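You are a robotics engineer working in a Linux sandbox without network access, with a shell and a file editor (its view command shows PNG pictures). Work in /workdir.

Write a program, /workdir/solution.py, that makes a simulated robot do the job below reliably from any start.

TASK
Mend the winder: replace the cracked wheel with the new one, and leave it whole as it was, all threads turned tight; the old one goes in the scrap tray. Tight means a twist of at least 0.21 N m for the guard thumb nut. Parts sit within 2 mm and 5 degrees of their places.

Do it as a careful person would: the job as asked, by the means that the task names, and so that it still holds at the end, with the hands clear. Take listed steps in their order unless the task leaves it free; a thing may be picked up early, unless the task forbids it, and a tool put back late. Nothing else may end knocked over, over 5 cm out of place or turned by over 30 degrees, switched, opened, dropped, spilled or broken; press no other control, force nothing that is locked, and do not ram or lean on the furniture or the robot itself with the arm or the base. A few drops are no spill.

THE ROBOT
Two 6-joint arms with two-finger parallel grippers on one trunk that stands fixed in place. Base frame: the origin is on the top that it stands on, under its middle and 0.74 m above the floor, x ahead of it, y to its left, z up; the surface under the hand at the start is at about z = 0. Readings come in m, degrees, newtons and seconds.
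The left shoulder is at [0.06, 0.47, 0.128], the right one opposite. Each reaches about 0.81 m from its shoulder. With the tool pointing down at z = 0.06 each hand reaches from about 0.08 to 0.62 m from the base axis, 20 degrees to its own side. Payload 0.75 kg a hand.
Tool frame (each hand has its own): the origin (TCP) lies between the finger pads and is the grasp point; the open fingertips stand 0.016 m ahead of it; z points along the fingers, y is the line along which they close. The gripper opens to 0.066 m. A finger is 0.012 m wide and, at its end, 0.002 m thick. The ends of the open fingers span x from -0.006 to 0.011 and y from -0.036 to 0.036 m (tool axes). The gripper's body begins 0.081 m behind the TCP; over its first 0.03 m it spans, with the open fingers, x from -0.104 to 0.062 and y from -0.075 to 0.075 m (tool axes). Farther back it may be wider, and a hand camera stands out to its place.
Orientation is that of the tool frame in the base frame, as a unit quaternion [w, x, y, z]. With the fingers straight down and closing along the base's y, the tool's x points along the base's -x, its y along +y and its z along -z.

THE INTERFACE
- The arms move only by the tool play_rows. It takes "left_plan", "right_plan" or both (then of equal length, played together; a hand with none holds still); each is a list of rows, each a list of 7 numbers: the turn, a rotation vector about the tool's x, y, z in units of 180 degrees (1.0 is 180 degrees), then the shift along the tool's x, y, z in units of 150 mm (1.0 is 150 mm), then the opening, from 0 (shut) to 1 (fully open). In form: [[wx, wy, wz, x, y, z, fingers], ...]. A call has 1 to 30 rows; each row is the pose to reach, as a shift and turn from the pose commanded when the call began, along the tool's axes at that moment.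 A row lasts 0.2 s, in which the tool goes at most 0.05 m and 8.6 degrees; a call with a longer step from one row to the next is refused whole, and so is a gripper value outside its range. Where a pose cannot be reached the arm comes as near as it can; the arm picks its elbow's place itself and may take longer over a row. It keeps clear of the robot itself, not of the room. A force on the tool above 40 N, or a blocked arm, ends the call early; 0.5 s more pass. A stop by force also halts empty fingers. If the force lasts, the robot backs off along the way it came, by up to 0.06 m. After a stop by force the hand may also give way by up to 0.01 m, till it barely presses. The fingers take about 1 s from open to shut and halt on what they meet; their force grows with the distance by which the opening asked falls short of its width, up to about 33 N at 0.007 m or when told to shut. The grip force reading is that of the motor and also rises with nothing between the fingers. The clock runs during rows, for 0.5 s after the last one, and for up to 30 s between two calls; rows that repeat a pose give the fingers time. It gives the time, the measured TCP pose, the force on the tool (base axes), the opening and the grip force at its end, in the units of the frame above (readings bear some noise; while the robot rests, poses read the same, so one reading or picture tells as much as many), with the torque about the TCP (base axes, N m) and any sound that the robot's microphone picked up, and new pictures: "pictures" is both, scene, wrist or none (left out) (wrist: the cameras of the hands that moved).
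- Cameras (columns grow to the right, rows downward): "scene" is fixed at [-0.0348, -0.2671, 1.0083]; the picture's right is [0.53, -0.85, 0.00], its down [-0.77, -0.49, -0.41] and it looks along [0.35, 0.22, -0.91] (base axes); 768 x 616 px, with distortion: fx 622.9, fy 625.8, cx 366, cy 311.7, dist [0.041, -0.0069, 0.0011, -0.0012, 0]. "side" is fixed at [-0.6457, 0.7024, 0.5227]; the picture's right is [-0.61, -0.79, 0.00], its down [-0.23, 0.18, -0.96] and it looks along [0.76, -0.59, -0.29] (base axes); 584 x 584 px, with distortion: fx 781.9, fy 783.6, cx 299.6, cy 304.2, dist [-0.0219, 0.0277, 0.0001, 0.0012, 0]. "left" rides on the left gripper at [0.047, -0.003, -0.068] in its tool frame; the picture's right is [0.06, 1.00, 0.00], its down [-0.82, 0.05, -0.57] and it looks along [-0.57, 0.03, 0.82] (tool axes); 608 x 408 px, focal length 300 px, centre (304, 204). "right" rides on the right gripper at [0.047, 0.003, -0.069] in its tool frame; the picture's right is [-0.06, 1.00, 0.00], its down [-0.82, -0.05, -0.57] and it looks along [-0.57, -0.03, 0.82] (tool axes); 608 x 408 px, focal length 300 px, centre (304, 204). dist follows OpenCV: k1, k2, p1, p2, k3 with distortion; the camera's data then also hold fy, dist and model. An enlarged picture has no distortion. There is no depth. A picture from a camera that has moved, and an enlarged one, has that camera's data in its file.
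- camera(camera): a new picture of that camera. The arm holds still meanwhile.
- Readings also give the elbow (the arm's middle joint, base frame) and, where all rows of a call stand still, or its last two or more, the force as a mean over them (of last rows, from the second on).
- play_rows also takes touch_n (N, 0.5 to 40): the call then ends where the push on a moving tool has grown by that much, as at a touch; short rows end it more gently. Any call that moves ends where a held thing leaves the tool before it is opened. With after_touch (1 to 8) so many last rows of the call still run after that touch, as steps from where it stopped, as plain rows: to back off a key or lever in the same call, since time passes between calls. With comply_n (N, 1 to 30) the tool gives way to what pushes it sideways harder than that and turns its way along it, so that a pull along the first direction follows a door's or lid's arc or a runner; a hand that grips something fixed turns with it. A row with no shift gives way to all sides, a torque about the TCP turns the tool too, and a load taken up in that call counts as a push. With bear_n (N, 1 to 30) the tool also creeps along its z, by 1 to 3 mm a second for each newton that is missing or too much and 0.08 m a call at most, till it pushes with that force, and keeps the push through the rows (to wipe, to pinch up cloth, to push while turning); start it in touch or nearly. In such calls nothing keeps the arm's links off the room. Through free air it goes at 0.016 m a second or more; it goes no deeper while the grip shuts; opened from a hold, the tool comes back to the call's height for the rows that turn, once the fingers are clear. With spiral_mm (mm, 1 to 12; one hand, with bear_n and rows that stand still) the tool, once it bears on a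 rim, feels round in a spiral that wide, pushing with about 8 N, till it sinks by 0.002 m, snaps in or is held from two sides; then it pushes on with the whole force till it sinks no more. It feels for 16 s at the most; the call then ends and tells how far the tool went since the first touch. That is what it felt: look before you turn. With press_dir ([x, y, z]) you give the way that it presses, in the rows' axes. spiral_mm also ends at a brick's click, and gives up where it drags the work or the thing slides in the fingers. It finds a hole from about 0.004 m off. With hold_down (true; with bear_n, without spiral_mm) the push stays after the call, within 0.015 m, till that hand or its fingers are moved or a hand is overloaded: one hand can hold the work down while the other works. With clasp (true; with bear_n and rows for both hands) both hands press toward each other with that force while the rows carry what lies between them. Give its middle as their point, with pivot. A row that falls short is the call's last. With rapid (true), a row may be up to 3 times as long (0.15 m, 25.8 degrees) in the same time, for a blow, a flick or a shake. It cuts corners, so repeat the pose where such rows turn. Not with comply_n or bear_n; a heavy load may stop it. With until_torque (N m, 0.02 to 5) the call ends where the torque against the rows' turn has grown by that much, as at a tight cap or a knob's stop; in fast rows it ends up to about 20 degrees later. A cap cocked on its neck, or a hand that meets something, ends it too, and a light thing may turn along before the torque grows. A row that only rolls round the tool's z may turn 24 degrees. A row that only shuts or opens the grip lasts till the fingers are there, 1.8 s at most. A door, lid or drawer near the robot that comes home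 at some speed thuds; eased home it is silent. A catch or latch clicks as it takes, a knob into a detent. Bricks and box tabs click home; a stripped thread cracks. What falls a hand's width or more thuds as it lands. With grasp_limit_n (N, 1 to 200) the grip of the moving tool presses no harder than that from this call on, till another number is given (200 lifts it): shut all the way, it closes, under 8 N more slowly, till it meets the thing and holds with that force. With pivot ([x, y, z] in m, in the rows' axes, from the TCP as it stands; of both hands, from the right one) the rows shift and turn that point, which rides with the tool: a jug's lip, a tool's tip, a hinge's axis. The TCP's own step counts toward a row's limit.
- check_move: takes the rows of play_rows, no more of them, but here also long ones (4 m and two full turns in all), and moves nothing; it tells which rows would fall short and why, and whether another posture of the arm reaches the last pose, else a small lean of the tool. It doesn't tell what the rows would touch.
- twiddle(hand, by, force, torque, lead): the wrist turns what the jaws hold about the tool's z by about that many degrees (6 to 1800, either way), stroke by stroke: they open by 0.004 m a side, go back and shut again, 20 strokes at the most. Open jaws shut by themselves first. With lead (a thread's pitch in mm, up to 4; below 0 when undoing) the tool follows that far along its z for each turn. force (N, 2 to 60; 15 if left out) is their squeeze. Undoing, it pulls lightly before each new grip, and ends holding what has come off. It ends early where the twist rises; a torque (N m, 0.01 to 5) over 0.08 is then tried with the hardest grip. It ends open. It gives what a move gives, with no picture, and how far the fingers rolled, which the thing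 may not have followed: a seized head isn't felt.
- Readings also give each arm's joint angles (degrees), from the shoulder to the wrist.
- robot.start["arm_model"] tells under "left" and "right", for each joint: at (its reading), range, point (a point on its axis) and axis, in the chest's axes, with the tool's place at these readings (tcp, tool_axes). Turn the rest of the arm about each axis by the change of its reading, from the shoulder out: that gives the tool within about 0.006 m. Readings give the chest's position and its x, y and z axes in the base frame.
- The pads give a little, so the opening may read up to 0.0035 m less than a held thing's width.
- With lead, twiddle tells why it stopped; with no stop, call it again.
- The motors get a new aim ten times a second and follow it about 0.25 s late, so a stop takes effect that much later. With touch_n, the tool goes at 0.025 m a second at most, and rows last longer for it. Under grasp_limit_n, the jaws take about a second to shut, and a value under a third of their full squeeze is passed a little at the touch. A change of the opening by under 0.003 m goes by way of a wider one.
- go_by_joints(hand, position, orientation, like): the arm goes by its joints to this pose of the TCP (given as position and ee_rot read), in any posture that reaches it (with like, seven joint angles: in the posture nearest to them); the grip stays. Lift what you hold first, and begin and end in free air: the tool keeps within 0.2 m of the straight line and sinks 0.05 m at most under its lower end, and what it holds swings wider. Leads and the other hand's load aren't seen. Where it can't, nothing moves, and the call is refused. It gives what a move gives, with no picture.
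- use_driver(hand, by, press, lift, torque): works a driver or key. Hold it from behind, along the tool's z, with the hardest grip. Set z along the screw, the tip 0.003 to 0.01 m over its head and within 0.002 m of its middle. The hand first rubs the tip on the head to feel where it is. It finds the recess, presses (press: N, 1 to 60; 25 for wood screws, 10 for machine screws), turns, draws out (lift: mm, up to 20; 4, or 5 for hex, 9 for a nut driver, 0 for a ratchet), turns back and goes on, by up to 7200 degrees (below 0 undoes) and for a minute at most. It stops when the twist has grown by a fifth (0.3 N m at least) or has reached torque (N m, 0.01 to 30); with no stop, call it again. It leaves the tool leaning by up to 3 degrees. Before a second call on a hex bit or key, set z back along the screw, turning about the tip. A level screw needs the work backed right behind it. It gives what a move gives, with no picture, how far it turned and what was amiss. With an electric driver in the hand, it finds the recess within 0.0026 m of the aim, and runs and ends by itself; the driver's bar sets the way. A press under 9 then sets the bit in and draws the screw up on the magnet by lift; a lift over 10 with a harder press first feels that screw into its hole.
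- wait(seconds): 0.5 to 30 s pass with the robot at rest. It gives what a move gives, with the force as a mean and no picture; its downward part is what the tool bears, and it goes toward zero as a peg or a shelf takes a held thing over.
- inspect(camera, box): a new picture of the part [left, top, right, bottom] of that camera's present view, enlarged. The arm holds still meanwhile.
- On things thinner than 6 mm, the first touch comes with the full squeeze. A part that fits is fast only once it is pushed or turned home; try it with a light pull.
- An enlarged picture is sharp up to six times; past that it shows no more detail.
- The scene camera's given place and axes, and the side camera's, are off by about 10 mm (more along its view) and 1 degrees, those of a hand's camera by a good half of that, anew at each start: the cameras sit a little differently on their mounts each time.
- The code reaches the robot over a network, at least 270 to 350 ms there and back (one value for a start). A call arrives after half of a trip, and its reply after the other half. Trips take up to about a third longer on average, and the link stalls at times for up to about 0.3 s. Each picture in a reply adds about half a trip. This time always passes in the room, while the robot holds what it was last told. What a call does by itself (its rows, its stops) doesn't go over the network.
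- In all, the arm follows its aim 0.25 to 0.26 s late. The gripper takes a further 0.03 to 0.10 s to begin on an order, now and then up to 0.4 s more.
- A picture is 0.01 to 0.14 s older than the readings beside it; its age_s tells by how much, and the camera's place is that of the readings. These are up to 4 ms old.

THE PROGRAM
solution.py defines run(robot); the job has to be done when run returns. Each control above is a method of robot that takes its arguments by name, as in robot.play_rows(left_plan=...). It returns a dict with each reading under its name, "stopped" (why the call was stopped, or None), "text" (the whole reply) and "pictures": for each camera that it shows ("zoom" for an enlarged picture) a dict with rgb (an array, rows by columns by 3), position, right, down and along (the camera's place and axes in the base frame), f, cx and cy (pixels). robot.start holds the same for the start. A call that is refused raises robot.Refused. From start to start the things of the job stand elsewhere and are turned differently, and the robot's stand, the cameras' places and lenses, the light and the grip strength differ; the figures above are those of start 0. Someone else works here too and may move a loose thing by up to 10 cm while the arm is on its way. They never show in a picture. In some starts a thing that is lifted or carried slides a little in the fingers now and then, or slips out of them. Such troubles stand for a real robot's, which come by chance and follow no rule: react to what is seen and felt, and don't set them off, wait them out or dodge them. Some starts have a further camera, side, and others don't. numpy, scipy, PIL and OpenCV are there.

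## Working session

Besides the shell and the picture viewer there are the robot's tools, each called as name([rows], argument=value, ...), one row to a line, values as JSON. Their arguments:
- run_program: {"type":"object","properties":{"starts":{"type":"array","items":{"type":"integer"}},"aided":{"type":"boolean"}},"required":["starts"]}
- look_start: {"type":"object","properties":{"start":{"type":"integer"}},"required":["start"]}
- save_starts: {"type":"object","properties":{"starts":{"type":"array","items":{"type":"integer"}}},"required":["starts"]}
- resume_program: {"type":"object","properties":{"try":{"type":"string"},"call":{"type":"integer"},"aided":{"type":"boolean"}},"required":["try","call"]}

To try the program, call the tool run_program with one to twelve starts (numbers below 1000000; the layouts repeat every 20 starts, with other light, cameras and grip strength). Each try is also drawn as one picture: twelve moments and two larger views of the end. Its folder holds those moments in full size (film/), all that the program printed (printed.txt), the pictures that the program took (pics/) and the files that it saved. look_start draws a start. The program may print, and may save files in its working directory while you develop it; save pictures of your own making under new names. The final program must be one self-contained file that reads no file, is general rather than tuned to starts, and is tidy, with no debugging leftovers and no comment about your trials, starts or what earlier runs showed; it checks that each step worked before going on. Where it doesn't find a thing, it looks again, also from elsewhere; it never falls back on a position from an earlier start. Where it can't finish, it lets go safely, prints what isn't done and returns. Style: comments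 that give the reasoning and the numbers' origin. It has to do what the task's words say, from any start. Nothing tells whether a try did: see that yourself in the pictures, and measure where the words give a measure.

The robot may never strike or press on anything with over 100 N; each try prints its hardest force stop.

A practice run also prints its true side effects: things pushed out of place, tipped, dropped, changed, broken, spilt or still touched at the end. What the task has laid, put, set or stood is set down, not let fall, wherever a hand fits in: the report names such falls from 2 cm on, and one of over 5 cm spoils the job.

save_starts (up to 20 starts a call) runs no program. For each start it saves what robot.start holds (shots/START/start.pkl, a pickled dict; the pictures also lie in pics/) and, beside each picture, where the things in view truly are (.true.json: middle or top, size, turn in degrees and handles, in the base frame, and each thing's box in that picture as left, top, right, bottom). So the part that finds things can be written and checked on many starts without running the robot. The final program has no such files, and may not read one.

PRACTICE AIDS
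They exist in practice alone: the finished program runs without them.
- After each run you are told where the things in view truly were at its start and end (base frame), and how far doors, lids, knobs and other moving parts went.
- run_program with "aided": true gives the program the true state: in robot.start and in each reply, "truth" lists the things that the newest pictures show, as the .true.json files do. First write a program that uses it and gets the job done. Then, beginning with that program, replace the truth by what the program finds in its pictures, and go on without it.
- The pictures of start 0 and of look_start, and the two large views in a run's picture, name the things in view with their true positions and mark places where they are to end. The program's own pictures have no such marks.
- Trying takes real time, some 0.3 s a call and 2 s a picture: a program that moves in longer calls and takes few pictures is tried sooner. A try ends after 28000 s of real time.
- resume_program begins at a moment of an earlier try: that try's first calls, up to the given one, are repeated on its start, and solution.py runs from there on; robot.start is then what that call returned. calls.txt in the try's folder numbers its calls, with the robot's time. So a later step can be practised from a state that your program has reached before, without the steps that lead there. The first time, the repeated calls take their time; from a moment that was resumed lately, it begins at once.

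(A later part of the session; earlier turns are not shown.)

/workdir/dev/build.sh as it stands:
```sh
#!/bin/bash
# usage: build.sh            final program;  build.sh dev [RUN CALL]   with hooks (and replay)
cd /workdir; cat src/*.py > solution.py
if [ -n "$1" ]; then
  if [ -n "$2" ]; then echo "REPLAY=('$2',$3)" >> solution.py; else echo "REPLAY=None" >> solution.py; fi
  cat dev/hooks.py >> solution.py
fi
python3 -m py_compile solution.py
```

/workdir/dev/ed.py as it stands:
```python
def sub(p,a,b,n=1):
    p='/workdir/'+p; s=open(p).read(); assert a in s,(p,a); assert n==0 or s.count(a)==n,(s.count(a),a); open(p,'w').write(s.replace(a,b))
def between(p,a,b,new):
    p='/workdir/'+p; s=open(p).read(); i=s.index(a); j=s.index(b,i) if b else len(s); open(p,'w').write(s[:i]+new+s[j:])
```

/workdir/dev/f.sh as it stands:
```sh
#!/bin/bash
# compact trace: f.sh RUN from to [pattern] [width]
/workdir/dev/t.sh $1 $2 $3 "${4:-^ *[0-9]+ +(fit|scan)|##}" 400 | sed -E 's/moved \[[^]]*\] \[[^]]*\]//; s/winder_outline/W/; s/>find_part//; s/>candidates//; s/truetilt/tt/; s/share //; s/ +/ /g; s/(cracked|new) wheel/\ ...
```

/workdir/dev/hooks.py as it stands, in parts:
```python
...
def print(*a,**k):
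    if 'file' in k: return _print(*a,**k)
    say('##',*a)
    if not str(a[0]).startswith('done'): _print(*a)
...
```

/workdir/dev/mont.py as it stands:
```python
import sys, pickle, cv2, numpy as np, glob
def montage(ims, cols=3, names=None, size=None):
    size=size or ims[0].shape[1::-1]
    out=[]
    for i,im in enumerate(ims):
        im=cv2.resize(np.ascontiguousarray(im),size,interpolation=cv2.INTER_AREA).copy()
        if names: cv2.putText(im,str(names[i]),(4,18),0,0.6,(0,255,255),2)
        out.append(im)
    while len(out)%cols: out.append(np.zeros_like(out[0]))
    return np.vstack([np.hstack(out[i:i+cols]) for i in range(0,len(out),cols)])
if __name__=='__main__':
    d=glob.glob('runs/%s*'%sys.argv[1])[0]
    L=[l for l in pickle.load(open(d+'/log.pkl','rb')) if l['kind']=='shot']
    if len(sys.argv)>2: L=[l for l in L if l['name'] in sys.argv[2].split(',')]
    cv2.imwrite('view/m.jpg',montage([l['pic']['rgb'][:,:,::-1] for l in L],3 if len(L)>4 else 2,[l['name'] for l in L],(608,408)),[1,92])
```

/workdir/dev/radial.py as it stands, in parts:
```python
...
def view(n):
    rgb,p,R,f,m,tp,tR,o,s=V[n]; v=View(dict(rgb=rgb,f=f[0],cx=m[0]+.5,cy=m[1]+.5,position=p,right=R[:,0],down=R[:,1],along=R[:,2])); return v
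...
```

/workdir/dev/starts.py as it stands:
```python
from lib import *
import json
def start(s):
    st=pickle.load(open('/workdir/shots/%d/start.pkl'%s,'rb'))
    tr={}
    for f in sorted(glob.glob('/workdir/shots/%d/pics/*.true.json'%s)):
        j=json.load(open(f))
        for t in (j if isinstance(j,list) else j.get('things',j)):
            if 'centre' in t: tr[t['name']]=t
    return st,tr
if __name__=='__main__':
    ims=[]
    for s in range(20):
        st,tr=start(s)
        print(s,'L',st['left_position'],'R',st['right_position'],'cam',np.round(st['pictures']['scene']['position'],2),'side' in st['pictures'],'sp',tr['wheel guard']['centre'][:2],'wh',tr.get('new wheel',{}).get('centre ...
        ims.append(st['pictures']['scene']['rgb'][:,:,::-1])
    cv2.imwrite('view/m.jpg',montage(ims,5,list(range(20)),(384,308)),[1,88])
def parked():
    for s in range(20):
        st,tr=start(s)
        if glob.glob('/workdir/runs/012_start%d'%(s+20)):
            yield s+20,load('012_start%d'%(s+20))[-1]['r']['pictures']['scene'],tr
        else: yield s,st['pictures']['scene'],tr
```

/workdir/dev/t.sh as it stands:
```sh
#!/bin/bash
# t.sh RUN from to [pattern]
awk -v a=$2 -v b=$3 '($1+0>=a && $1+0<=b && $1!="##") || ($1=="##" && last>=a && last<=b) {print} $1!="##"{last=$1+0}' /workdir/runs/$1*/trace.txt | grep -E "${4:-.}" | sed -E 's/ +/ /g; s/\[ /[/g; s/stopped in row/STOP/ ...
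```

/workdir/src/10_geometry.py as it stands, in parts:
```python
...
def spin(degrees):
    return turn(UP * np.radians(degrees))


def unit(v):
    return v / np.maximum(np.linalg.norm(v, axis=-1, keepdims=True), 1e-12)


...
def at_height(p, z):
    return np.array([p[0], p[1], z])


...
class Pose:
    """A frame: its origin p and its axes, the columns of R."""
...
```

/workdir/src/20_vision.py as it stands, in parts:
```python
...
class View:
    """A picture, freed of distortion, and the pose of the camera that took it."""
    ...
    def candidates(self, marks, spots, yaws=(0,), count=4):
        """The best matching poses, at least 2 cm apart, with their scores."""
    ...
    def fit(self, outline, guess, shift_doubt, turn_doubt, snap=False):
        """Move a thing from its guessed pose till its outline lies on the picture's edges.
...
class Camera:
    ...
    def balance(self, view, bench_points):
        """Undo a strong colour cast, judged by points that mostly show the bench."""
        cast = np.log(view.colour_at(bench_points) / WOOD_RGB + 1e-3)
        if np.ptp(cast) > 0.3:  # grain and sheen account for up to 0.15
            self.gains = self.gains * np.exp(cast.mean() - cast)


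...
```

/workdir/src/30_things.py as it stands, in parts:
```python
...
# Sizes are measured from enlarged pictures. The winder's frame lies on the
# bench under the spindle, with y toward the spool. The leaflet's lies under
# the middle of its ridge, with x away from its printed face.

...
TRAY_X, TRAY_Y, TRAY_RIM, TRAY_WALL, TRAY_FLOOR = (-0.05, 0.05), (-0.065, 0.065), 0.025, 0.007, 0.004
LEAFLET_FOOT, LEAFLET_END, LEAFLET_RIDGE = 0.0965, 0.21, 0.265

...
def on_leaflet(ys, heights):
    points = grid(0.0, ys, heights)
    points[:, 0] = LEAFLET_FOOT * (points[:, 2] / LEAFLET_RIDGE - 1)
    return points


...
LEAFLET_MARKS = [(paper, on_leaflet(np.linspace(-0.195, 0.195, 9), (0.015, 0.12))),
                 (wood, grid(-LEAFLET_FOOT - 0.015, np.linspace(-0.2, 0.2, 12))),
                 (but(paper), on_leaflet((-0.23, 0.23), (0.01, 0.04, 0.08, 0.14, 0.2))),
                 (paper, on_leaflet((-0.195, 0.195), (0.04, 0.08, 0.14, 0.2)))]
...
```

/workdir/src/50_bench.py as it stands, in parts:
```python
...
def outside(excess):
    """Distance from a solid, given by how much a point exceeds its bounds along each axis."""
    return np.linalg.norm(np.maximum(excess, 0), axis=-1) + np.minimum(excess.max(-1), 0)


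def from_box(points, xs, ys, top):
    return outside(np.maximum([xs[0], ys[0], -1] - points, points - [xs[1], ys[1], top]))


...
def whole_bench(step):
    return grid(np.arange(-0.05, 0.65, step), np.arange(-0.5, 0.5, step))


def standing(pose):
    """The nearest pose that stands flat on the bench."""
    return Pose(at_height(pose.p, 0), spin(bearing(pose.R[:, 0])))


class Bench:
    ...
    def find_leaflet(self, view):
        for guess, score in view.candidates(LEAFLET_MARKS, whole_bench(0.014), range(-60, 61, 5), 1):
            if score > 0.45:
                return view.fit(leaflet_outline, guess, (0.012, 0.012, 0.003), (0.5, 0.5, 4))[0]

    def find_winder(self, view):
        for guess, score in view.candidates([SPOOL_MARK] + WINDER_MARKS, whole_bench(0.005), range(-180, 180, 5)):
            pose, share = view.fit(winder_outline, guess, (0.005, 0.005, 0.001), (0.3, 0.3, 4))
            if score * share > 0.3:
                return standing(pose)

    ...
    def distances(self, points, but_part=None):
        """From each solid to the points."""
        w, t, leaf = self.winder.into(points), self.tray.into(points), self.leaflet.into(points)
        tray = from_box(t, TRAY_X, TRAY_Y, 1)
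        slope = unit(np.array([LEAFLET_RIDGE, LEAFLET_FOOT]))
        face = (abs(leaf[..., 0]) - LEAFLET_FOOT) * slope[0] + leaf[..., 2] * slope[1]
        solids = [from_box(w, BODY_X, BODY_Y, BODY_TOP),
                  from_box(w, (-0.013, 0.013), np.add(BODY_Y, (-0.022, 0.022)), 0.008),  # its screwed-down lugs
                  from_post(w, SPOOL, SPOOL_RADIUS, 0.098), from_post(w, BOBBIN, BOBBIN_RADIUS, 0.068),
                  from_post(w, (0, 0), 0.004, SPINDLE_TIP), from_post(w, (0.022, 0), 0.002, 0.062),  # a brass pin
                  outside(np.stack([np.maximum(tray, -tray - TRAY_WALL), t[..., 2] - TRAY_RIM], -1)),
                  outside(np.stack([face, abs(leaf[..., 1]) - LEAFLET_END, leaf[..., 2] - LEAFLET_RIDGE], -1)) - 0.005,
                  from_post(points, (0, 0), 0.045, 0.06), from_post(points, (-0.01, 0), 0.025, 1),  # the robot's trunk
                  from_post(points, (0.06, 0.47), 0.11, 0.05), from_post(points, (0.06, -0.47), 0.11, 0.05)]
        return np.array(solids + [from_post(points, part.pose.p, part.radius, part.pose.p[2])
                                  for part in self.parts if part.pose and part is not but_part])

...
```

View /workdir/view/m.jpg

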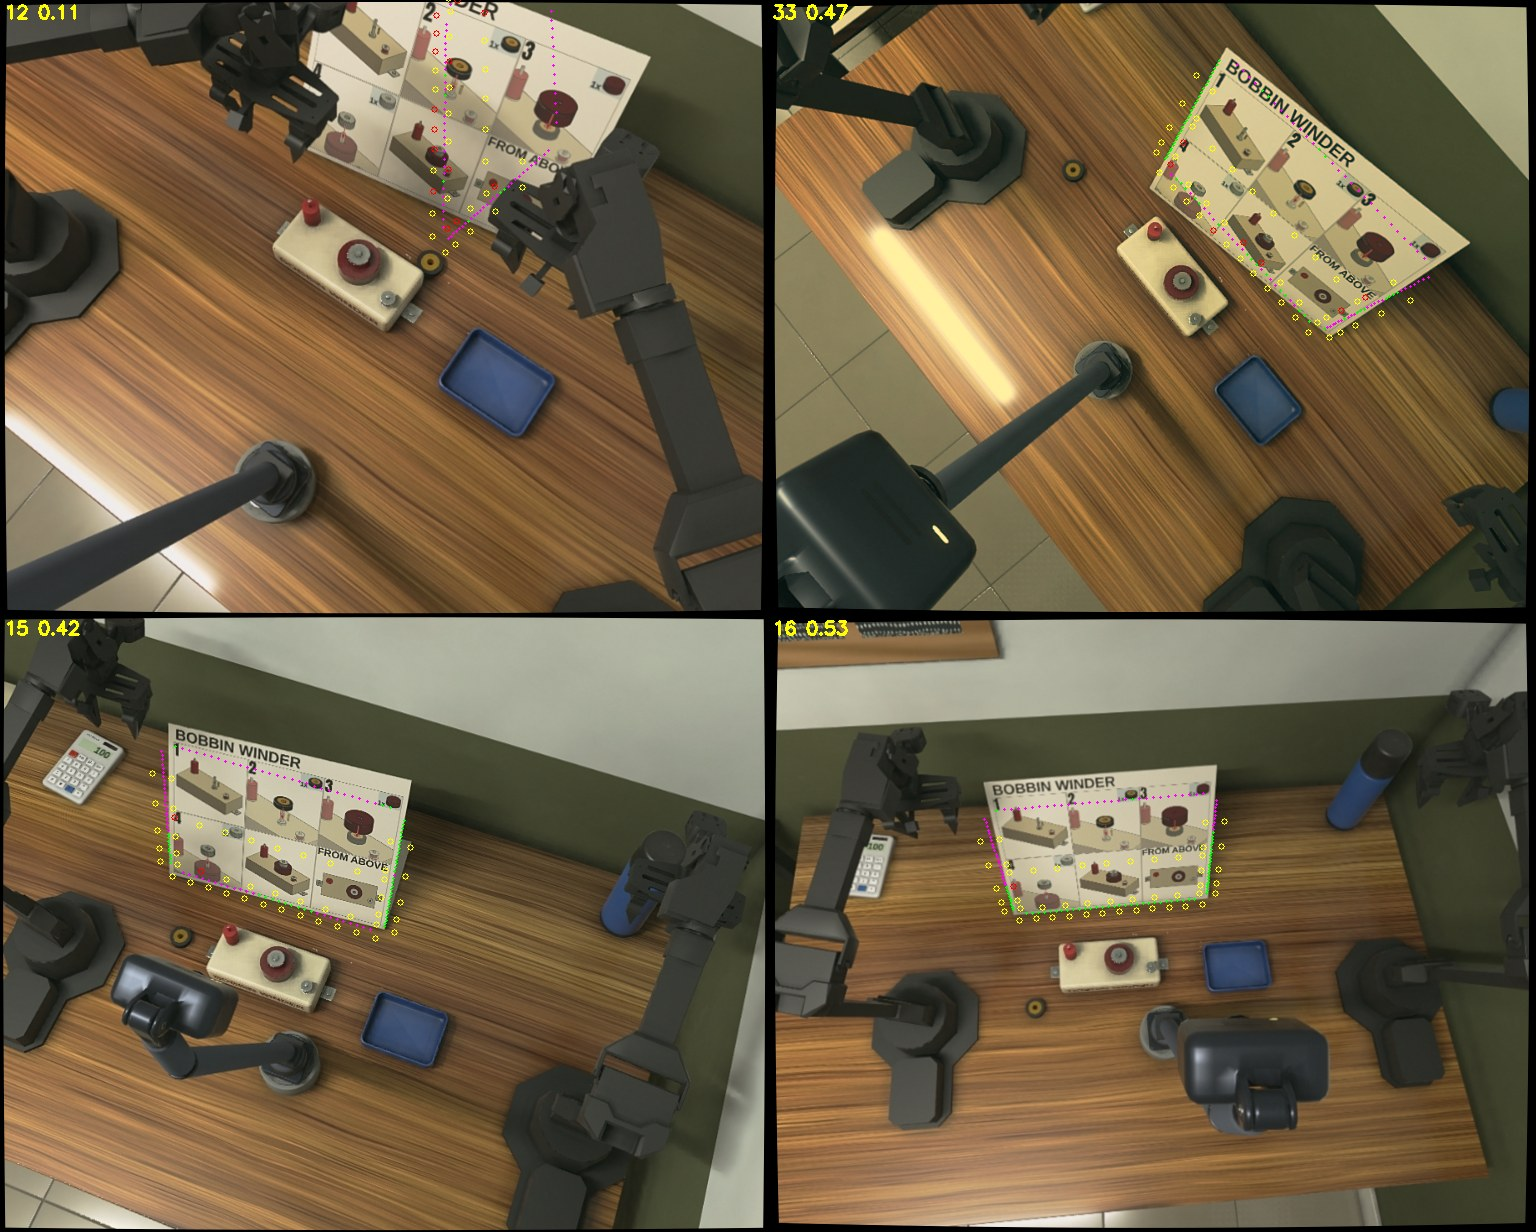

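```bash
cd /workdir && python3 - <<'EOF'
import sys; sys.path.insert(0,'/workdir/dev')
from ed import *
sub('src/30_things.py',"LEAFLET_FOOT, LEAFLET_END, LEAFLET_RIDGE = 0.0965, 0.21, 0.265","LEAFLET_FOOT, LEAFLET_END, LEAFLET_RIDGE, LEAFLET_LEAN = 0.0965, 0.21, 0.265, 0.134")
sub('src/30_things.py',"points[:, 0] = LEAFLET_FOOT * (points[:, 2] / LEAFLET_RIDGE - 1)","points[:, 0] = LEAFLET_LEAN * points[:, 2] / LEAFLET_RIDGE - LEAFLET_FOOT")
sub('src/20_vision.py',"np.exp(cast.mean() - cast)","np.exp(0.85 * (cast.mean() - cast))  # sheen makes it look stronger")
EOF
cat > dev/leaf2.py <<'EOF'
import lib
from starts import *
D=[(s,View(pic),tr) for s,pic,tr in parked() if s not in (33,)]
for lean in (.12,.13,.135,.14,.15,.16):
  for ridge in (.265,):
    lib.LEAFLET_LEAN=lean; lib.LEAFLET_RIDGE=ridge; sh=[]
    for s,v,tr in D:
        L=Pose(at_height(tr['leaflet']['centre'],0),spin(tr['leaflet']['yaw']+90))
        sh.append(v.fit(leaflet_outline, L, (0.015, 0.015, 0.01), (1, 1, 2))[1])
    print(lean,ridge,np.mean(sh).round(2),np.round(sh,1))
EOF
python3 dev/leaf2.py
```

```text
0.12 0.265 0.71 [0.6 0.9 0.8 0.8 0.7 0.6 0.7 0.6 0.6 0.8 0.6 0.7 0.5 0.9 1.  0.7 0.6 0.7 0.7]
0.13 0.265 0.92 [0.9 1.  1.  1.  1.  0.9 1.  1.  1.  1.  0.9 1.  0.5 1.  1.  1.  0.9 0.7 0.7]
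0.135 0.265 0.95 [0.9 1.  1.  1.  1.  1.  1.  1.  1.  1.  1.  1.  0.6 1.  1.  1.  1.  0.6 1. ]
0.14 0.265 0.95 [0.9 1.  1.  1.  1.  1.  1.  1.  1.  1.  1.  1.  0.6 1.  1.  1.  1.  0.7 1. ]
0.15 0.265 0.97 [0.9 1.  1.  1.  1.  1.  1.  1.  1.  1.  1.  1.  0.6 1.  1.  1.  1.  0.9 1. ]
0.16 0.265 0.94 [0.9 1.  0.9 1.  1.  1.  1.  1.  0.9 1.  1.  1.  0.6 1.  1.  1.  0.9 0.9 0.9]
```

```bash
cd /workdir && python3 - <<'EOF'
import sys; sys.path.insert(0,'/workdir/dev')
from ed import *
sub('src/30_things.py',"0.265, 0.134","0.265, 0.14")
sub('src/30_things.py',"The leaflet's lies under\n# the middle of its ridge, with x away from its printed face.","The leaflet's lies in\n# the middle of its footprint, with x away from its printed face.")
sub('src/50_bench.py','''        slope = unit(np.array([LEAFLET_RIDGE, LEAFLET_FOOT]))
        face = (abs(leaf[..., 0]) - LEAFLET_FOOT) * slope[0] + leaf[..., 2] * slope[1]
''','''        face = (leaf + [LEAFLET_FOOT, 0, 0]) @ unit(np.array([-LEAFLET_RIDGE, 0, LEAFLET_LEAN]))
        leaflet = from_box(leaf, (-LEAFLET_FOOT, LEAFLET_FOOT), (-LEAFLET_END, LEAFLET_END), LEAFLET_RIDGE)
''')
sub('src/50_bench.py',"outside(np.stack([face, abs(leaf[..., 1]) - LEAFLET_END, leaf[..., 2] - LEAFLET_RIDGE], -1)) - 0.005,","np.maximum(face, leaflet) - 0.008,  # it is light, and seen only from afar")
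between('src/50_bench.py',"        for guess, score in view.candidates(LEAFLET_MARKS","    def find_winder",'''        for guess, _ in view.candidates(LEAFLET_MARKS, whole_bench(0.014), range(-60, 61, 5)):
            pose, share = view.fit(leaflet_outline, guess, (0.015, 0.015, 0.005), (1, 1, 4))
            if share > 0.5:
                return standing(pose)

''')
EOF
python3 dev/scene0.py all | cut -c1-120; dev/build.sh dev
```

```text
 0 W [12. -1.] -1.1 L [-4. -9.] -1.1 T [-3. -7.] -1 wh [0.71 0.48 0.43 0.42] [2, 825, 156, 140] 1.0 3.0
21 W [-21. 7.] -0.1 L [0. 0.] -0.3 T [0. 0.] 0 wh [1. 0.33 0.32 0.31] [1, 742, 508, 702] 1.0 3.1
 2 W [-15. 12.] -0.8 L [-0. -1.] -0.7 T [-1. -0.] -0 wh [0.97 0.31 0.31] [2, 657, 648] 1.0 2.7
23 W [11. 21.] -1.5 L [-4. -8.] -1.0 T [-6. -7.] -1 wh [0.88 0.39 0.38 0.33] [4, 731, 751, 697] 1.0 2.7
24 W [-4. -9.] 0.6 L [-0. 4.] 0.4 T [-1. 5.] 0 wh [0.99 0.4 ] [2, 311] 1.0 2.7
25 W [-24. -6.] -0.8 L [2. 1.] -0.4 T [-2. 7.] -1 wh [1. 0.31] [5, 178] 1.0 2.7
26 W [-8. -4.] -0.5 L [-0. -2.] -0.7 T [ 0. -1.] -0 wh [0.97 0.31] [0, 490] 1.0 2.7
 7 W [ 1. -9.] 0.6 L [2. 2.] 0.2 T [3. 1.] 0 wh [0.96] [1] 1.0 2.7
28 W [1. 9.] 1.1 L [2. 6.] 0.8 T [6. 1.] 1 wh [0.98 0.36 0.31] [3, 800, 754] 1.0 2.7
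 9 W [ -3. -20.] -0.2 L [ 3. -0.] -0.3 T [0. 2.] -0 wh [0.85 0.4 0.37 0.35] [2, 214, 187, 218] 1.0 2.7
30 W [ 3. -19.] -0.4 L [-1. -2.] -0.7 T [-1. -3.] -0 wh [0.97] [2] 1.0 2.8
31 W [ 4. 16.] -1.3 L [ 6. -1.] -1.3 T [-3. 8.] -1 wh [0.83 0.33 0.33 0.32] [6, 675, 737, 701] 1.0 2.7
12 W [ 2. -10.] 0.9 L [4. 7.] 0.1 T [6. 6.] 1 wh [0.87 0.52 0.41 0.37] [3, 401, 412, 434] 1.0 2.7
33 W [-6. 4.] 0.4 L [-2. -1.] -0.1 T [-1. -4.] -0 wh [0.97 0.41 0.33 0.32] [2, 751, 714, 688] [1.55 0.95 0.68] 2.8
34 W [-16. 18.] 0.3 L [1. 4.] 0.3 T [3. 2.] 1 wh [0.89 0.32 0.31 0.3 ] [1, 532, 479, 500] 1.0 2.7
15 W [ -8. -12.] -0.5 L [4. 0.] -1.1 T [-0. -0.] -0 wh [0.81 0.38 0.32] [2, 137, 798] 1.0 2.6
16 W [-20. 14.] -0.4 L [-3. -1.] 0.2 T [ 0. -4.] 0 wh [0.54 0.32] [2, 315] 1.0 2.6
37 W [-30. 10.] -1.1 L [6. 5.] -0.9 T [-2. 9.] -0 wh [1. 0.32 0.32 0.31] [2, 274, 735, 611] 1.0 2.7
18 W [17. 3.] -1.1 L [ 4. -2.] -0.5 T [-3. 2.] -1 wh [0.74 0.4 0.35 0.33] [5, 894, 248, 859] 1.0 2.7
39 W [ 6. -14.] -0.6 L [-1. -2.] -1.0 T [-1. -3.] -0 wh [1. 0.35 0.31 0.31] [0, 574, 516, 509] 1.0 2.6
33 W [-7. 4.] -0.3 L [-1. -1.] -0.1 T [ 0. -4.] -0 wh [0.99 0.57 0.48 0.48] [2, 205, 201, 208] [1.56 0.94 0.68] 2.7
40 W [-22. 4.] 0.3 L [-1. 3.] 0.1 T [ 2. -0.] 1 wh [1. 0.68 0.65 0.5 ] [2, 576, 598, 157] 1.0 2.8
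41 W [ 13. -14.] -0.4 NO LEAF T [-1. 4.] -0 wh [0.48 0.45 0.44 0.43] [47, 69, 141, 84] 1.0 2.8
42 W [42. 15.] -1.0 L [-4. -8.] -0.9 T [-3. -8.] -1 wh [0.8 0.31 0.31 0.3 ] [3, 309, 658, 740] 1.0 2.7
43 W [-6. 22.] -0.1 NO LEAF T [ 1. 11.] 0 wh [0.97 0.5 0.5 0.44] [0, 312, 192, 754] 1.0 2.7
44 W [-10. 2.] -0.4 L [ 1. -2.] -0.1 T [-1. 0.] -0 wh [0.9 0.43 0.42 0.41] [3, 476, 659, 527] 1.0 2.6
45 W [-14. 18.] -1.1 L [-468. 327.] -15.2 T [-4. -5.] -1 wh [0.89 0.39 0.36 0.36] [7, 451, 550, 492] 1.0 2.6
46 W [-20. 1.] -0.3 NO LEAF T [-1. -6.] -0 wh [0.93 0.88 0.4 0.35] [301, 4, 368, 277] 1.0 2.8
47 W [3. 9.] 0.8 L [2. 3.] 1.0 T [4. 1.] 1 wh [0.96 0.4 0.39 0.38] [2, 316, 289, 313] 1.0 2.8
48 W [ 8. 11.] 0.0 L [2. 1.] -0.2 T [1. 2.] 0 wh [1. 0.44 0.39 0.33] [1, 688, 776, 782] 1.0 2.6
49 W [-23. -1.] -1.4 NO LEAF NO TRAY wh [1. 0.43 0.4 0.37] [4, 224, 177, 111] 1.0 2.8
50 W [9. 1.] 0.1 L [8. 1.] -0.2 T [ 1. -8.] -0 wh [1. 0.49 0.47 0.44] [4, 367, 389, 416] 1.0 2.6
51 W [22. 6.] -2.0 L [ 7. -7.] -2.1 T [-7. 4.] -2 wh [0.75 0.49 0.44 0.43] [10, 493, 667, 593] 1.0 2.6
52 NO WINDER 1.0 2.3
53 W [-2. -8.] -0.3 L [1. 1.] -0.4 T [-1. -4.] -0 wh [1. 0.52 0.44 0.44] [3, 226, 527, 241] 1.0 2.7
54 W [9. 6.] 0.2 L [-6. 4.] 0.2 T [ 3. -6.] 1 wh [0.97 0.52 0.37 0.36] [3, 661, 624, 593] 1.0 2.6
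55 W [ 1. -14.] 0.9 L [3. 2.] -0.2 T [5. 1.] 1 wh [0.58] [5] 1.0 2.6
56 W [14. 22.] -0.0 L [-9. -6.] 0.6 T [ 1. -12.] -0 wh [0.89 0.32 0.31 0.3 ] [4, 848, 315, 656] 1.0 2.6
57 W [18. 10.] 0.1 L [2. 1.] -0.0 T [ 1. -1.] 0 wh [0.89 0.53 0.5 0.43] [1, 180, 180, 195] 1.0 2.7
58 W [13. 0.] -0.3 L [ 1. -1.] 0.4 T [ 0. -4.] -0 wh [] [] 1.0 2.6
60 W [21. 4.] 0.1 L [-1. 2.] -0.2 T [ 1. -2.] 0 wh [0.96 0.48 0.37 0.36] [1, 168, 173, 527] 1.0 2.7
61 W [7. 0.] -0.2 L [ 0. -1.] -0.3 NO TRAY wh [0.7 0.42 0.38 0.35] [2, 111, 123, 701] 1.0 2.7
62 W [-1. 2.] -0.7 L [6. 1.] -0.9 T [-1. 7.] -0 wh [1. 0.39 0.31 0.31] [3, 244, 711, 663] 1.0 2.8
63 W [-2. 15.] -0.4 NO LEAF T [-0. -6.] -0 wh [0.64 0.52 0.49 0.45] [3, 294, 240, 422] 1.0 2.8
64 W [20. -5.] 0.7 L [-1. 2.] 1.2 T [ 4. -5.] 1 wh [1. 0.55 0.5 0.48] [3, 614, 571, 553] 1.0 2.7
65 W [-2. -1.] 0.9 L [4. 8.] 0.6 T [5. 7.] 1 wh [1. 0.41 0.41 0.39] [1, 523, 488, 614] 1.0 2.7
66 W [10. 3.] -0.2 L [-451. 216.] -25.9 T [1. 6.] 0 wh [1. 0.99 0.49 0.42] [2, 292, 275, 290] 1.0 2.8
67 W [11. -5.] 0.1 L [2. 0.] 0.1 T [1. 1.] -0 wh [0.95 0.57 0.55 0.41] [1, 814, 321, 310] 1.0 2.8
68 W [-9. 11.] 0.1 L [4. 2.] -0.2 T [1. 3.] 0 wh [1. 0.56 0.46 0.42] [0, 331, 776, 336] 1.0 2.7
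69 W [2. 1.] -0.3 L [-1. -1.] -0.1 T [-0. -2.] 0 wh [0.76 0.37 0.35 0.33] [0, 646, 320, 564] 1.0 2.8
70 W [-1. -8.] 0.2 L [-5. 2.] -0.3 T [ 1. -10.] 0 wh [1. 0.51 0.48 0.45] [4, 489, 491, 356] 1.0 2.8
71 W [10. 1.] 0.0 L [ 2. -0.] -0.3 T [ 1. -4.] 0 wh [0.99 0.58 0.45 0.44] [2, 585, 547, 464] 1.0 2.8
72 NO WINDER 1.0 2.5
73 W [20. 4.] 0.3 L [0. 1.] 0.1 T [ 2. -1.] 0 wh [0.77 0.39 0.36 0.34] [0, 795, 719, 632] 1.0 2.7
74 W [17. -4.] 0.3 L [-539. 217.] -6.4 T [ 3. -7.] 0 wh [1. 1. 0.43 0.4 ] [4, 466, 668, 725] 1.0 2.9
75 W [ 3. -5.] -0.1 L [0. 1.] -0.4 T [ 2. -2.] 0 wh [0.5 0.31] [1, 494] 1.0 2.7
76 W [ 0. -29.] -0.4 L [ 3. -5.] -0.4 T [-0. -1.] -0 wh [0.84 0.35 0.35 0.34] [3, 375, 610, 444] 1.0 2.7
77 W [-13. 34.] 0.2 NO LEAF T [3. 9.] 1 wh [0.66 0.42 0.4 0.36] [7, 628, 539, 580] 1.0 2.8
78 W [-16. 30.] -0.3 L [-1. -0.] 0.7 T [ 1. -4.] 0 wh [0.65 0.44 0.39 0.39] [0, 850, 827, 821] 1.0 2.7
79 W [-26. -6.] 0.4 L [4. 5.] -0.0 T [3. 5.] 1 wh [1. 0.49 0.48 0.47] [1, 515, 346, 461] 1.0 2.8
```

run_program(starts=[1,4,12,14,7,15,17,2], aided=true)

```text
start 1: the program ran to its end; ended at 710 s after 474 calls; force stops 0; side effects: none; picture: runs/017_start1/film.png
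truly, at the start (base frame, m): new wheel middle [0.414, 0.244, 0.007], turned 178.0 degrees; wheel guard middle [0.295, -0.02, 0.059], turned -90.0 degrees; guard thumb nut middle [0.295, -0.02, 0.079], turned -90.0 degrees; scrap tray top [0.275, -0.26, 0.004], turned -90.0 degrees; leaflet middle [0.473, -0.075, 0.133], turned -84.0 degrees; scrap tray middle [0.275, -0.26, 0.013], turned -90.0 degrees
truly, at the end (base frame, m): new wheel middle [0.295, -0.02, 0.058], turned 118.0 degrees; wheel guard middle [0.295, -0.02, 0.059], turned -109.0 degrees; guard thumb nut middle [0.295, -0.02, 0.079], turned -172.0 degrees; cracked wheel middle [0.273, -0.259, 0.011], turned -60.0 degrees; scrap tray top [0.275, -0.26, 0.004], turned -90.0 degrees; scrap tray middle [0.275, -0.26, 0.013], turned -90.0 degrees; flask cup middle [0.615, -0.56, 0.232], turned -90.0 degrees; vacuum flask middle [0.615, -0.56, 0.127], turned -90.0 degrees
the nut bears 0.37 N m
real s 425

start 4: the program ran to its end; ended at 551 s after 357 calls; force stops 0; side effects: none; picture: runs/017_start4/film.png
truly, at the start (base frame, m): new wheel middle [0.169, 0.259, 0.007], turned -157.0 degrees; wheel guard middle [0.145, -0.02, 0.059], turned -90.0 degrees; guard thumb nut middle [0.145, -0.02, 0.079], turned -90.0 degrees; scrap tray top [0.125, -0.26, 0.004], turned -90.0 degrees; leaflet middle [0.369, 0.083, 0.133], turned -78.0 degrees; scrap tray middle [0.125, -0.26, 0.013], turned -90.0 degrees
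truly, at the end (base frame, m): new wheel middle [0.145, -0.02, 0.058], turned 172.0 degrees; wheel guard middle [0.145, -0.019, 0.059], turned 171.0 degrees; guard thumb nut middle [0.145, -0.02, 0.079], turned 128.0 degrees; cracked wheel middle [0.117, -0.258, 0.011], turned -60.0 degrees; scrap tray top [0.125, -0.261, 0.004], turned -90.0 degrees; flask cup middle [0.465, -0.56, 0.232], turned -90.0 degrees; vacuum flask middle [0.465, -0.56, 0.127], turned -90.0 degrees; scrap tray middle [0.125, -0.261, 0.013], turned -90.0 degrees; calculator middle [0.415, 0.52, 0.01], turned -100.0 degrees; leaflet middle [0.369, 0.083, 0.133], turned -78.0 degrees
the nut bears 0.36 N m
real s 326

start 12: the program ran to its end; ended at 302 s after 184 calls; force stops 0; side effects: none; picture: runs/017_start12/film.png
truly, at the start (base frame, m): new wheel middle [0.371, 0.009, 0.007], turned -52.0 degrees; wheel guard middle [0.295, 0.08, 0.059], turned -90.0 degrees; guard thumb nut middle [0.295, 0.08, 0.079], turned -90.0 degrees; scrap tray top [0.275, -0.16, 0.004], turned -90.0 degrees; scrap tray middle [0.275, -0.16, 0.013], turned -90.0 degrees; leaflet middle [0.543, 0.099, 0.133], turned -81.0 degrees; flask cup middle [0.615, -0.46, 0.232], turned -90.0 degrees
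truly, at the end (base frame, m): new wheel middle [0.371, 0.009, 0.007], turned -52.0 degrees; wheel guard middle [0.295, 0.08, 0.059], turned -90.0 degrees; guard thumb nut middle [0.144, -0.154, 0.015], turned 79.0 degrees; scrap tray top [0.275, -0.16, 0.004], turned -90.0 degrees; flask cup middle [0.615, -0.46, 0.232], turned -90.0 degrees; scrap tray middle [0.275, -0.16, 0.013], turned -90.0 degrees; vacuum flask middle [0.615, -0.46, 0.127], turned -90.0 degrees
the thumb nut slipped out of the fingers; trying again
stopped, as the thumb nut can't be found. Not done: unscrew the thumb nut; take off the guard; put the cracked wheel in the tray; fit the new wheel; fit the guard; screw the nut on tight; look it all over
real s 213

start 14: the program ran to its end; ended at 603 s after 404 calls; force stops 0; side effects: none; picture: runs/017_start14/film.png
truly, at the start (base frame, m): new wheel middle [0.125, 0.104, 0.007], turned -17.0 degrees; wheel guard middle [0.245, -0.07, 0.059], turned -90.0 degrees; guard thumb nut middle [0.245, -0.07, 0.079], turned -90.0 degrees; scrap tray top [0.225, -0.31, 0.004], turned -90.0 degrees; leaflet middle [0.484, 0.017, 0.133], turned -86.0 degrees; scrap tray middle [0.225, -0.31, 0.013], turned -90.0 degrees; flask cup middle [0.565, -0.61, 0.232], turned -90.0 degrees
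truly, at the end (base frame, m): new wheel middle [0.245, -0.07, 0.058], turned -66.0 degrees; wheel guard middle [0.245, -0.07, 0.059], turned -113.0 degrees; guard thumb nut middle [0.245, -0.07, 0.079], turned 145.0 degrees; cracked wheel middle [0.225, -0.309, 0.011], turned -61.0 degrees; scrap tray top [0.225, -0.31, 0.004], turned -90.0 degrees; scrap tray middle [0.225, -0.31, 0.013], turned -90.0 degrees; flask cup middle [0.565, -0.61, 0.232], turned -90.0 degrees; calculator middle [0.515, 0.47, 0.01], turned -100.0 degrees; vacuum flask middle [0.565, -0.61, 0.127], turned -90.0 degrees
the nut bears 0.33 N m
real s 363

start 7: the program ran to its end; ended at 488 s after 359 calls; force stops 0; side effects: none; picture: runs/017_start7/film.png
truly, at the start (base frame, m): new wheel middle [0.226, 0.306, 0.007], turned -112.0 degrees; wheel guard middle [0.145, 0.08, 0.059], turned -90.0 degrees; guard thumb nut middle [0.145, 0.08, 0.079], turned -90.0 degrees; scrap tray top [0.125, -0.16, 0.004], turned -90.0 degrees; flask cup middle [0.465, -0.46, 0.232], turned -90.0 degrees; vacuum flask middle [0.465, -0.46, 0.127], turned -90.0 degrees; leaflet middle [0.372, 0.101, 0.133], turned -90.0 degrees
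truly, at the end (base frame, m): new wheel middle [0.046, 0.139, 0.007], turned 31.0 degrees; wheel guard middle [0.035, 0.23, 0.013], turned -156.0 degrees; guard thumb nut middle [0.217, -0.051, 0.008], turned -6.0 degrees; cracked wheel middle [0.122, -0.161, 0.011], turned -65.0 degrees; scrap tray top [0.125, -0.16, 0.004], turned -90.0 degrees; flask cup middle [0.465, -0.46, 0.232], turned -90.0 degrees; vacuum flask middle [0.465, -0.46, 0.127], turned -90.0 degrees; calculator middle [0.415, 0.62, 0.01], turned -100.0 degrees; leaflet middle [0.372, 0.101, 0.133], turned -90.0 degrees; scrap tray middle [0.125, -0.16, 0.013], turned -90.0 degrees
stopped, as the new wheel doesn't go on the spindle. Not done: fit the new wheel; fit the guard; screw the nut on tight; look it all over
real s 303

start 15: the program ran to its end; ended at 498 s after 324 calls; force stops 0; side effects: none; picture: runs/017_start15/film.png
truly, at the start (base frame, m): new wheel middle [0.15, 0.278, 0.007], turned -144.0 degrees; wheel guard middle [0.145, 0.08, 0.059], turned -90.0 degrees; guard thumb nut middle [0.145, 0.08, 0.079], turned -90.0 degrees; scrap tray top [0.125, -0.16, 0.004], turned -90.0 degrees; flask cup middle [0.465, -0.46, 0.232], turned -90.0 degrees; vacuum flask middle [0.465, -0.46, 0.127], turned -90.0 degrees; leaflet middle [0.373, 0.154, 0.133], turned -85.0 degrees; calculator middle [0.415, 0.62, 0.01], turned -100.0 degrees
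truly, at the end (base frame, m): new wheel middle [0.145, 0.08, 0.058], turned -173.0 degrees; wheel guard middle [-0.089, 0.08, 0.013], turned 157.0 degrees; guard thumb nut middle [0.216, -0.051, 0.008], turned -6.0 degrees; cracked wheel middle [0.123, -0.159, 0.011], turned -61.0 degrees; scrap tray top [0.125, -0.159, 0.004], turned -90.0 degrees; scrap tray middle [0.125, -0.159, 0.013], turned -90.0 degrees; leaflet middle [0.373, 0.154, 0.133], turned -85.0 degrees
stopped, as the guard can't be found. Not done: fit the guard; screw the nut on tight; look it all over
real s 306

start 17: the program ran to its end; ended at 236 s after 147 calls; force stops 1, the hardest at 42 N; side effects: bw nut is still touched; picture: runs/017_start17/film.png
truly, at the start (base frame, m): new wheel middle [0.289, 0.222, 0.007], turned -102.0 degrees; wheel guard middle [0.195, -0.02, 0.059], turned -90.0 degrees; guard thumb nut middle [0.195, -0.02, 0.079], turned -90.0 degrees; scrap tray top [0.175, -0.26, 0.004], turned -90.0 degrees; leaflet middle [0.371, -0.069, 0.133], turned -85.0 degrees; scrap tray middle [0.175, -0.26, 0.013], turned -90.0 degrees; flask cup middle [0.515, -0.56, 0.232], turned -90.0 degrees
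truly, at the end (base frame, m): new wheel middle [0.289, 0.222, 0.007], turned -102.0 degrees; wheel guard middle [0.195, -0.02, 0.059], turned -90.0 degrees; guard thumb nut middle [0.2, -0.207, 0.039], turned 45.0 degrees; scrap tray top [0.175, -0.26, 0.004], turned -90.0 degrees; scrap tray middle [0.175, -0.26, 0.013], turned -90.0 degrees; leaflet middle [0.431, -0.051, 0.133], turned -74.0 degrees; calculator middle [0.465, 0.52, 0.01], turned -100.0 degrees
stopped, as the thumb nut can't be set down. Not done: unscrew the thumb nut; take off the guard; put the cracked wheel in the tray; fit the new wheel; fit the guard; screw the nut on tight; look it all over
the hand can't withdraw, as the arm met something on its way
real s 170

start 2: the program ran to its end; ended at 435 s after 258 calls; force stops 0; side effects: none; picture: runs/017_start2/film.png
truly, at the start (base frame, m): new wheel middle [0.213, 0.273, 0.007], turned 100.0 degrees; wheel guard middle [0.195, 0.08, 0.059], turned -90.0 degrees; guard thumb nut middle [0.195, 0.08, 0.079], turned -90.0 degrees; scrap tray top [0.175, -0.16, 0.004], turned -90.0 degrees; flask cup middle [0.515, -0.46, 0.232], turned -90.0 degrees; vacuum flask middle [0.515, -0.46, 0.127], turned -90.0 degrees; leaflet middle [0.463, 0.128, 0.133], turned -86.0 degrees
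truly, at the end (base frame, m): new wheel middle [0.213, 0.273, 0.007], turned 100.0 degrees; wheel guard middle [0.076, 0.171, 0.013], turned -178.0 degrees; guard thumb nut middle [0.097, 0.082, 0.008], turned -34.0 degrees; cracked wheel middle [0.304, -0.003, 0.007], turned 80.0 degrees; scrap tray top [0.175, -0.16, 0.004], turned -90.0 degrees; flask cup middle [0.515, -0.46, 0.232], turned -90.0 degrees; vacuum flask middle [0.515, -0.46, 0.127], turned -90.0 degrees; leaflet middle [0.463, 0.128, 0.133], turned -86.0 degrees; calculator middle [0.465, 0.62, 0.01], turned -100.0 degrees; scrap tray middle [0.175, -0.16, 0.013], turned -90.0 degrees
stopped, as the cracked wheel can't be found. Not done: put the cracked wheel in the tray; fit the new wheel; fit the guard; screw the nut on tight; look it all over
real s 267
```

```bash
cd /workdir; dev/f.sh 017_start17 0 20 ; dev/f.sh 017_start17 70 147 . 150 | grep -v nudge
```

```text
 4 scan take_stock>find_leaflet [0.99, 0.52, 0.47, 0.41]
 4 fit search>take_stock>find_leaflet leaflet_outline 1.00 
 4 scan take_stock>find_winder [0.95, 0.64, 0.62, 0.61]
 4 fit search>take_stock>find_winder W 0.87 
 4 scan take_stock>find_tray [1.0, 0.63]
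 4 fit search>take_stock>find_tray tray_outline 1.00 
 5 scan survey []
 5 scan survey [1.0]
 6 fit survey>confirm new 0.72 at [98. 241.5 14.2] tilt 2.0 ERR [4. -0.5 0.7] tt 0
## done: see what stands where
 12 fit take_over>get_bearings>calibrate <lambda> 0.91 
 13 scan take_over>get_bearings [0.86]
 13 fit pick>take_over>get_bearings W 0.72 
 16 fit pick>see>sight W 0.85 
 17 fit pick>see>confirm nut 0.89 at [0.3 -0.1 87.4] tilt 1.5 ERR [0.3 -0.1 0.9] tt 0
 20 fit unscrew>grip_nut>confirm nut 0.84 at [0.3 -0.4 86.7] tilt 1.1 ERR [0.3 -0.4 0.2] tt 0
 70 r 124 unscrew>grip_nut>twist 14 p -0.3 -0.5 99.2 lag -1 0 3 F 1.3 3.7 1.4 M -0.05 o 43.0 
 71 fit unscrew>grip_nut>confirm nut 0.88 at [-0.1 -0.9 92.8] tilt 0.4 ERR [-0.1 -0.9 -0.7] tt 0
 72 r 126 grip_nut>shut_on>open 1 p -0.2 -0.6 99.1 lag -1 0 3 F -0.5 -0.9 0.7 M -0.01 o 28.8 
 73 r 130 unscrew>turn_nut>twist 14 p -0.7 -0.4 100.4 lag -1 0 3 F 0.0 2.5 0.8 M -0.06 o 28.8 
 74 r 132 pick>unscrew>shift 6 p -0.7 -0.4 100.5 lag -1 0 3 F 1.0 4.4 3.5 M -0.02 o 28.8 STOP 4 the force on the tool changed by as much as was asked;
 75 r 133 unscrew>grip_nut>open 1 p -1.0 -0.1 99.6 lag -1 0 0 F 0.7 1.9 -0.7 M -0.01 o 42.8 
 76 r 137 unscrew>grip_nut>twist 14 p -1.1 -0.2 99.1 lag -1 0 1 F -0.2 0.7 -0.6 M 0.02 o 42.8 
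 77 fit unscrew>grip_nut>confirm nut 0.90 at [0. -1.1 94.1] tilt 0.4 ERR [0. -1.1 -0.4] tt 0
 79 r 140 grip_nut>shut_on>open 1 p -0.5 -0.5 98.1 lag 0 -1 2 F -0.4 -1.7 -0.4 M -0.02 o 28.9 
 80 r 144 unscrew>turn_nut>twist 14 p -0.8 -0.8 98.4 lag 0 -1 2 F 0.1 0.2 0.6 M -0.03 o 28.9 
 81 r 146 pick>unscrew>shift 6 p -0.7 -1.8 111.8 lag 0 -1 2 F 0.4 0.6 -4.0 M 0.0 o 28.9 
 82 r 147 pick>rise>go 1 p 0.2 -2.8 127.0 lag 0 0 11 F -0.7 -2.7 -3.9 M -0.03 o 28.9 
 83 fit set_aside>put_down>measure_load nut 0.89 at [-0.1 -3.3 123. ] tilt 1.8 ERR [-0.1 -0.3 -0.5] tt 3 held [-0.5 0. 4. ]
 84 r 151 put_down>travel>go 15 p -93.6 -29.5 79.2 lag -1 1 6 F 0.3 7.9 -1.0 M -0.04 o 28.9 
 91 r 159 put_down>sink>shift 19 p -95.4 -30.3 78.7 lag -31 0 -61 F 1.2 5.9 -1.3 M 0.0 o 28.9 
 92 r 160 put_down>sink>shift 19 p -95.5 -30.4 78.8 lag -31 0 -136 F 0.3 5.6 -1.0 M -0.05 o 28.9 
 93 r 161 put_down>sink>shift 19 p -95.5 -30.4 78.9 lag -31 0 -212 F 1.9 4.4 -0.9 M -0.02 o 28.9 
 94 r 162 put_down>sink>shift 19 p -95.5 -30.4 79.0 lag -31 0 -288 F 0.3 4.9 -0.7 M 0.02 o 28.9 
 95 r 163 put_down>sink>shift 19 p -95.5 -30.4 79.1 lag -31 0 -364 F 1.0 4.9 -0.8 M -0.01 o 28.9 
 96 r 164 put_down>sink>shift 20 p -95.6 -30.4 79.2 lag -31 0 -440 F 0.4 5.2 -1.4 M -0.03 o 28.9 
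 97 fit set_aside>put_down>measure_load nut 1.00 at [-96.1 -30.4 75.2] tilt 1.0 ERR [-2.1 0.6 -0.3] tt 2 held [-0.5 0. 4.1]
 98 r 168 put_down>travel>go 30 p -99.8 -4.2 317.5 lag -30 0 -516 F 0.4 -8.2 -6.0 M 0.08 o 28.8 
 99 r 172 put_down>travel>go 15 p -127.3 7.2 289.8 lag 2 -6 -248 F 0.6 0.5 -3.6 M 0.0 o 28.0 
 116 r 194 put_down>sink>shift 30 p -191.8 25.6 256.7 lag 852 -106 -290 F 0.2 -4.0 -1.7 M 0.01 o 28.0 
 117 r 196 put_down>sink>shift 30 p -191.8 25.6 256.7 lag 852 -106 -412 F 0.5 -2.6 -1.0 M 0.03 o 28.0 
 118 r 196 put_down>sink>shift 3 p -191.9 25.7 256.6 lag 852 -106 -532 F 0.0 -3.4 -1.9 M -0.01 o 28.0 
 119 r 198 put_down>sink>shift 30 p -191.9 25.7 256.5 lag 852 -106 -544 F 1.8 -2.0 -2.4 M -0.02 o 28.0 
 120 r 199 put_down>sink>shift 30 p -191.9 25.7 256.4 lag 852 -106 -662 F 0.5 -3.6 -1.5 M 0.0 o 28.0 
 121 r 200 put_down>sink>shift 4 p -191.9 25.8 256.3 lag 852 -106 -781 F -0.4 -2.9 -0.5 M -0.01 o 28.0 
 122 r 201 put_down>sink>shift 30 p -192.0 25.8 256.3 lag 852 -106 -797 F -0.3 -2.9 -0.7 M 0.01 o 28.0 
 123 r 202 put_down>sink>shift 30 p -192.0 25.8 256.2 lag 852 -106 -916 F 0.6 -2.8 -0.7 M -0.01 o 28.0 
 124 r 203 put_down>sink>shift 4 p -192.1 25.7 256.1 lag 852 -106 -1034 F 0.3 -2.0 -0.5 M 0.01 o 28.0 
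 125 r 204 put_down>sink>shift 30 p -192.1 25.7 256.0 lag 852 -106 -1050 F 0.1 -2.1 -0.8 M 0.0 o 28.0 
 126 r 206 put_down>sink>shift 30 p -192.2 25.7 256.0 lag 852 -106 -1168 F 0.2 -1.7 -0.9 M -0.01 o 28.0 
 127 r 207 put_down>sink>shift 4 p -192.2 25.7 255.9 lag 853 -106 -1287 F 0.6 -1.3 -1.2 M 0.01 o 28.0 
 128 r 208 put_down>sink>shift 30 p -192.2 25.8 255.8 lag 853 -106 -1303 F -0.1 -1.8 0.5 M 0.0 o 28.0 
 129 r 209 put_down>sink>shift 30 p -192.2 25.8 255.7 lag 853 -106 -1421 F -0.2 -1.9 0.0 M 0.04 o 28.0 
 130 r 210 put_down>sink>shift 4 p -192.2 25.8 255.7 lag 853 -106 -1540 F 0.4 -1.7 -0.5 M 0.02 o 28.0 
 131 r 211 put_down>sink>shift 30 p -192.3 25.8 255.6 lag 853 -106 -1555 F -0.2 -1.2 -0.7 M 0.02 o 28.0 
 132 r 212 put_down>sink>shift 30 p -192.2 25.6 255.4 lag 853 -106 -1674 F -0.3 -1.7 -1.0 M 0.03 o 28.0 
 133 r 214 put_down>sink>shift 4 p -192.2 25.7 255.3 lag 853 -106 -1792 F 1.1 -1.1 -0.9 M -0.01 o 28.0 
 134 fit set_aside>put_down>measure_load nut 0.89 at [-191.6 25.3 251.3] tilt 8.0 ERR [-3.6 2.3 -2.2] tt 8 held [-0.6 -0. 4. ]
 135 r 218 put_down>travel>go 30 p -67.5 -136.7 387.2 lag 853 -106 -1808 F 1.0 4.0 1.3 M -0.07 o 28.0 
 136 r 219 put_down>travel>go 30 p -67.2 -138.1 388.2 lag 412 96 -1270 F 1.0 4.5 2.0 M -0.04 o 28.0 
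 137 r 220 put_down>travel>go 30 p -67.3 -138.3 388.5 lag 96 136 -602 F -0.2 -0.1 -4.3 M -0.07 o 28.0 
 138 r 221 put_down>travel>go 20 p -71.3 -119.8 394.8 lag -20 98 -133 F -1.6 -6.2 -6.7 M -0.05 o 28.0 
 145 r 230 put_down>sink>shift 30 p -90.6 -94.1 396.5 lag -105 1030 -373 F -2.5 -5.2 -6.8 M -0.06 o 28.0 STOP 2 the force on the tool changed by as mu
## stopped, as the nut can't be set down. Not done: unscrew the thumb nut; take off the guard; put the cracked in the tray; fit the new wheel; fit the
 146 fit set_aside>put_down>measure_load nut 0.91 at [-91. -94. 392.4] tilt 15.0 ERR [1. 1. -3.1] tt 15 held [-0.7 -0. 4.1]
 147 r 236 put_down>travel>go 30 p 11.1 -197.6 34.7 lag -103 1030 0 F 1.3 0.3 3.5 M -0.08 o 27.9 STOP 19 the force on the tool passed its limit at 42 
## the hand can't withdraw, as the arm met something on its way
```

View /workdir/runs/017_start17/film.png

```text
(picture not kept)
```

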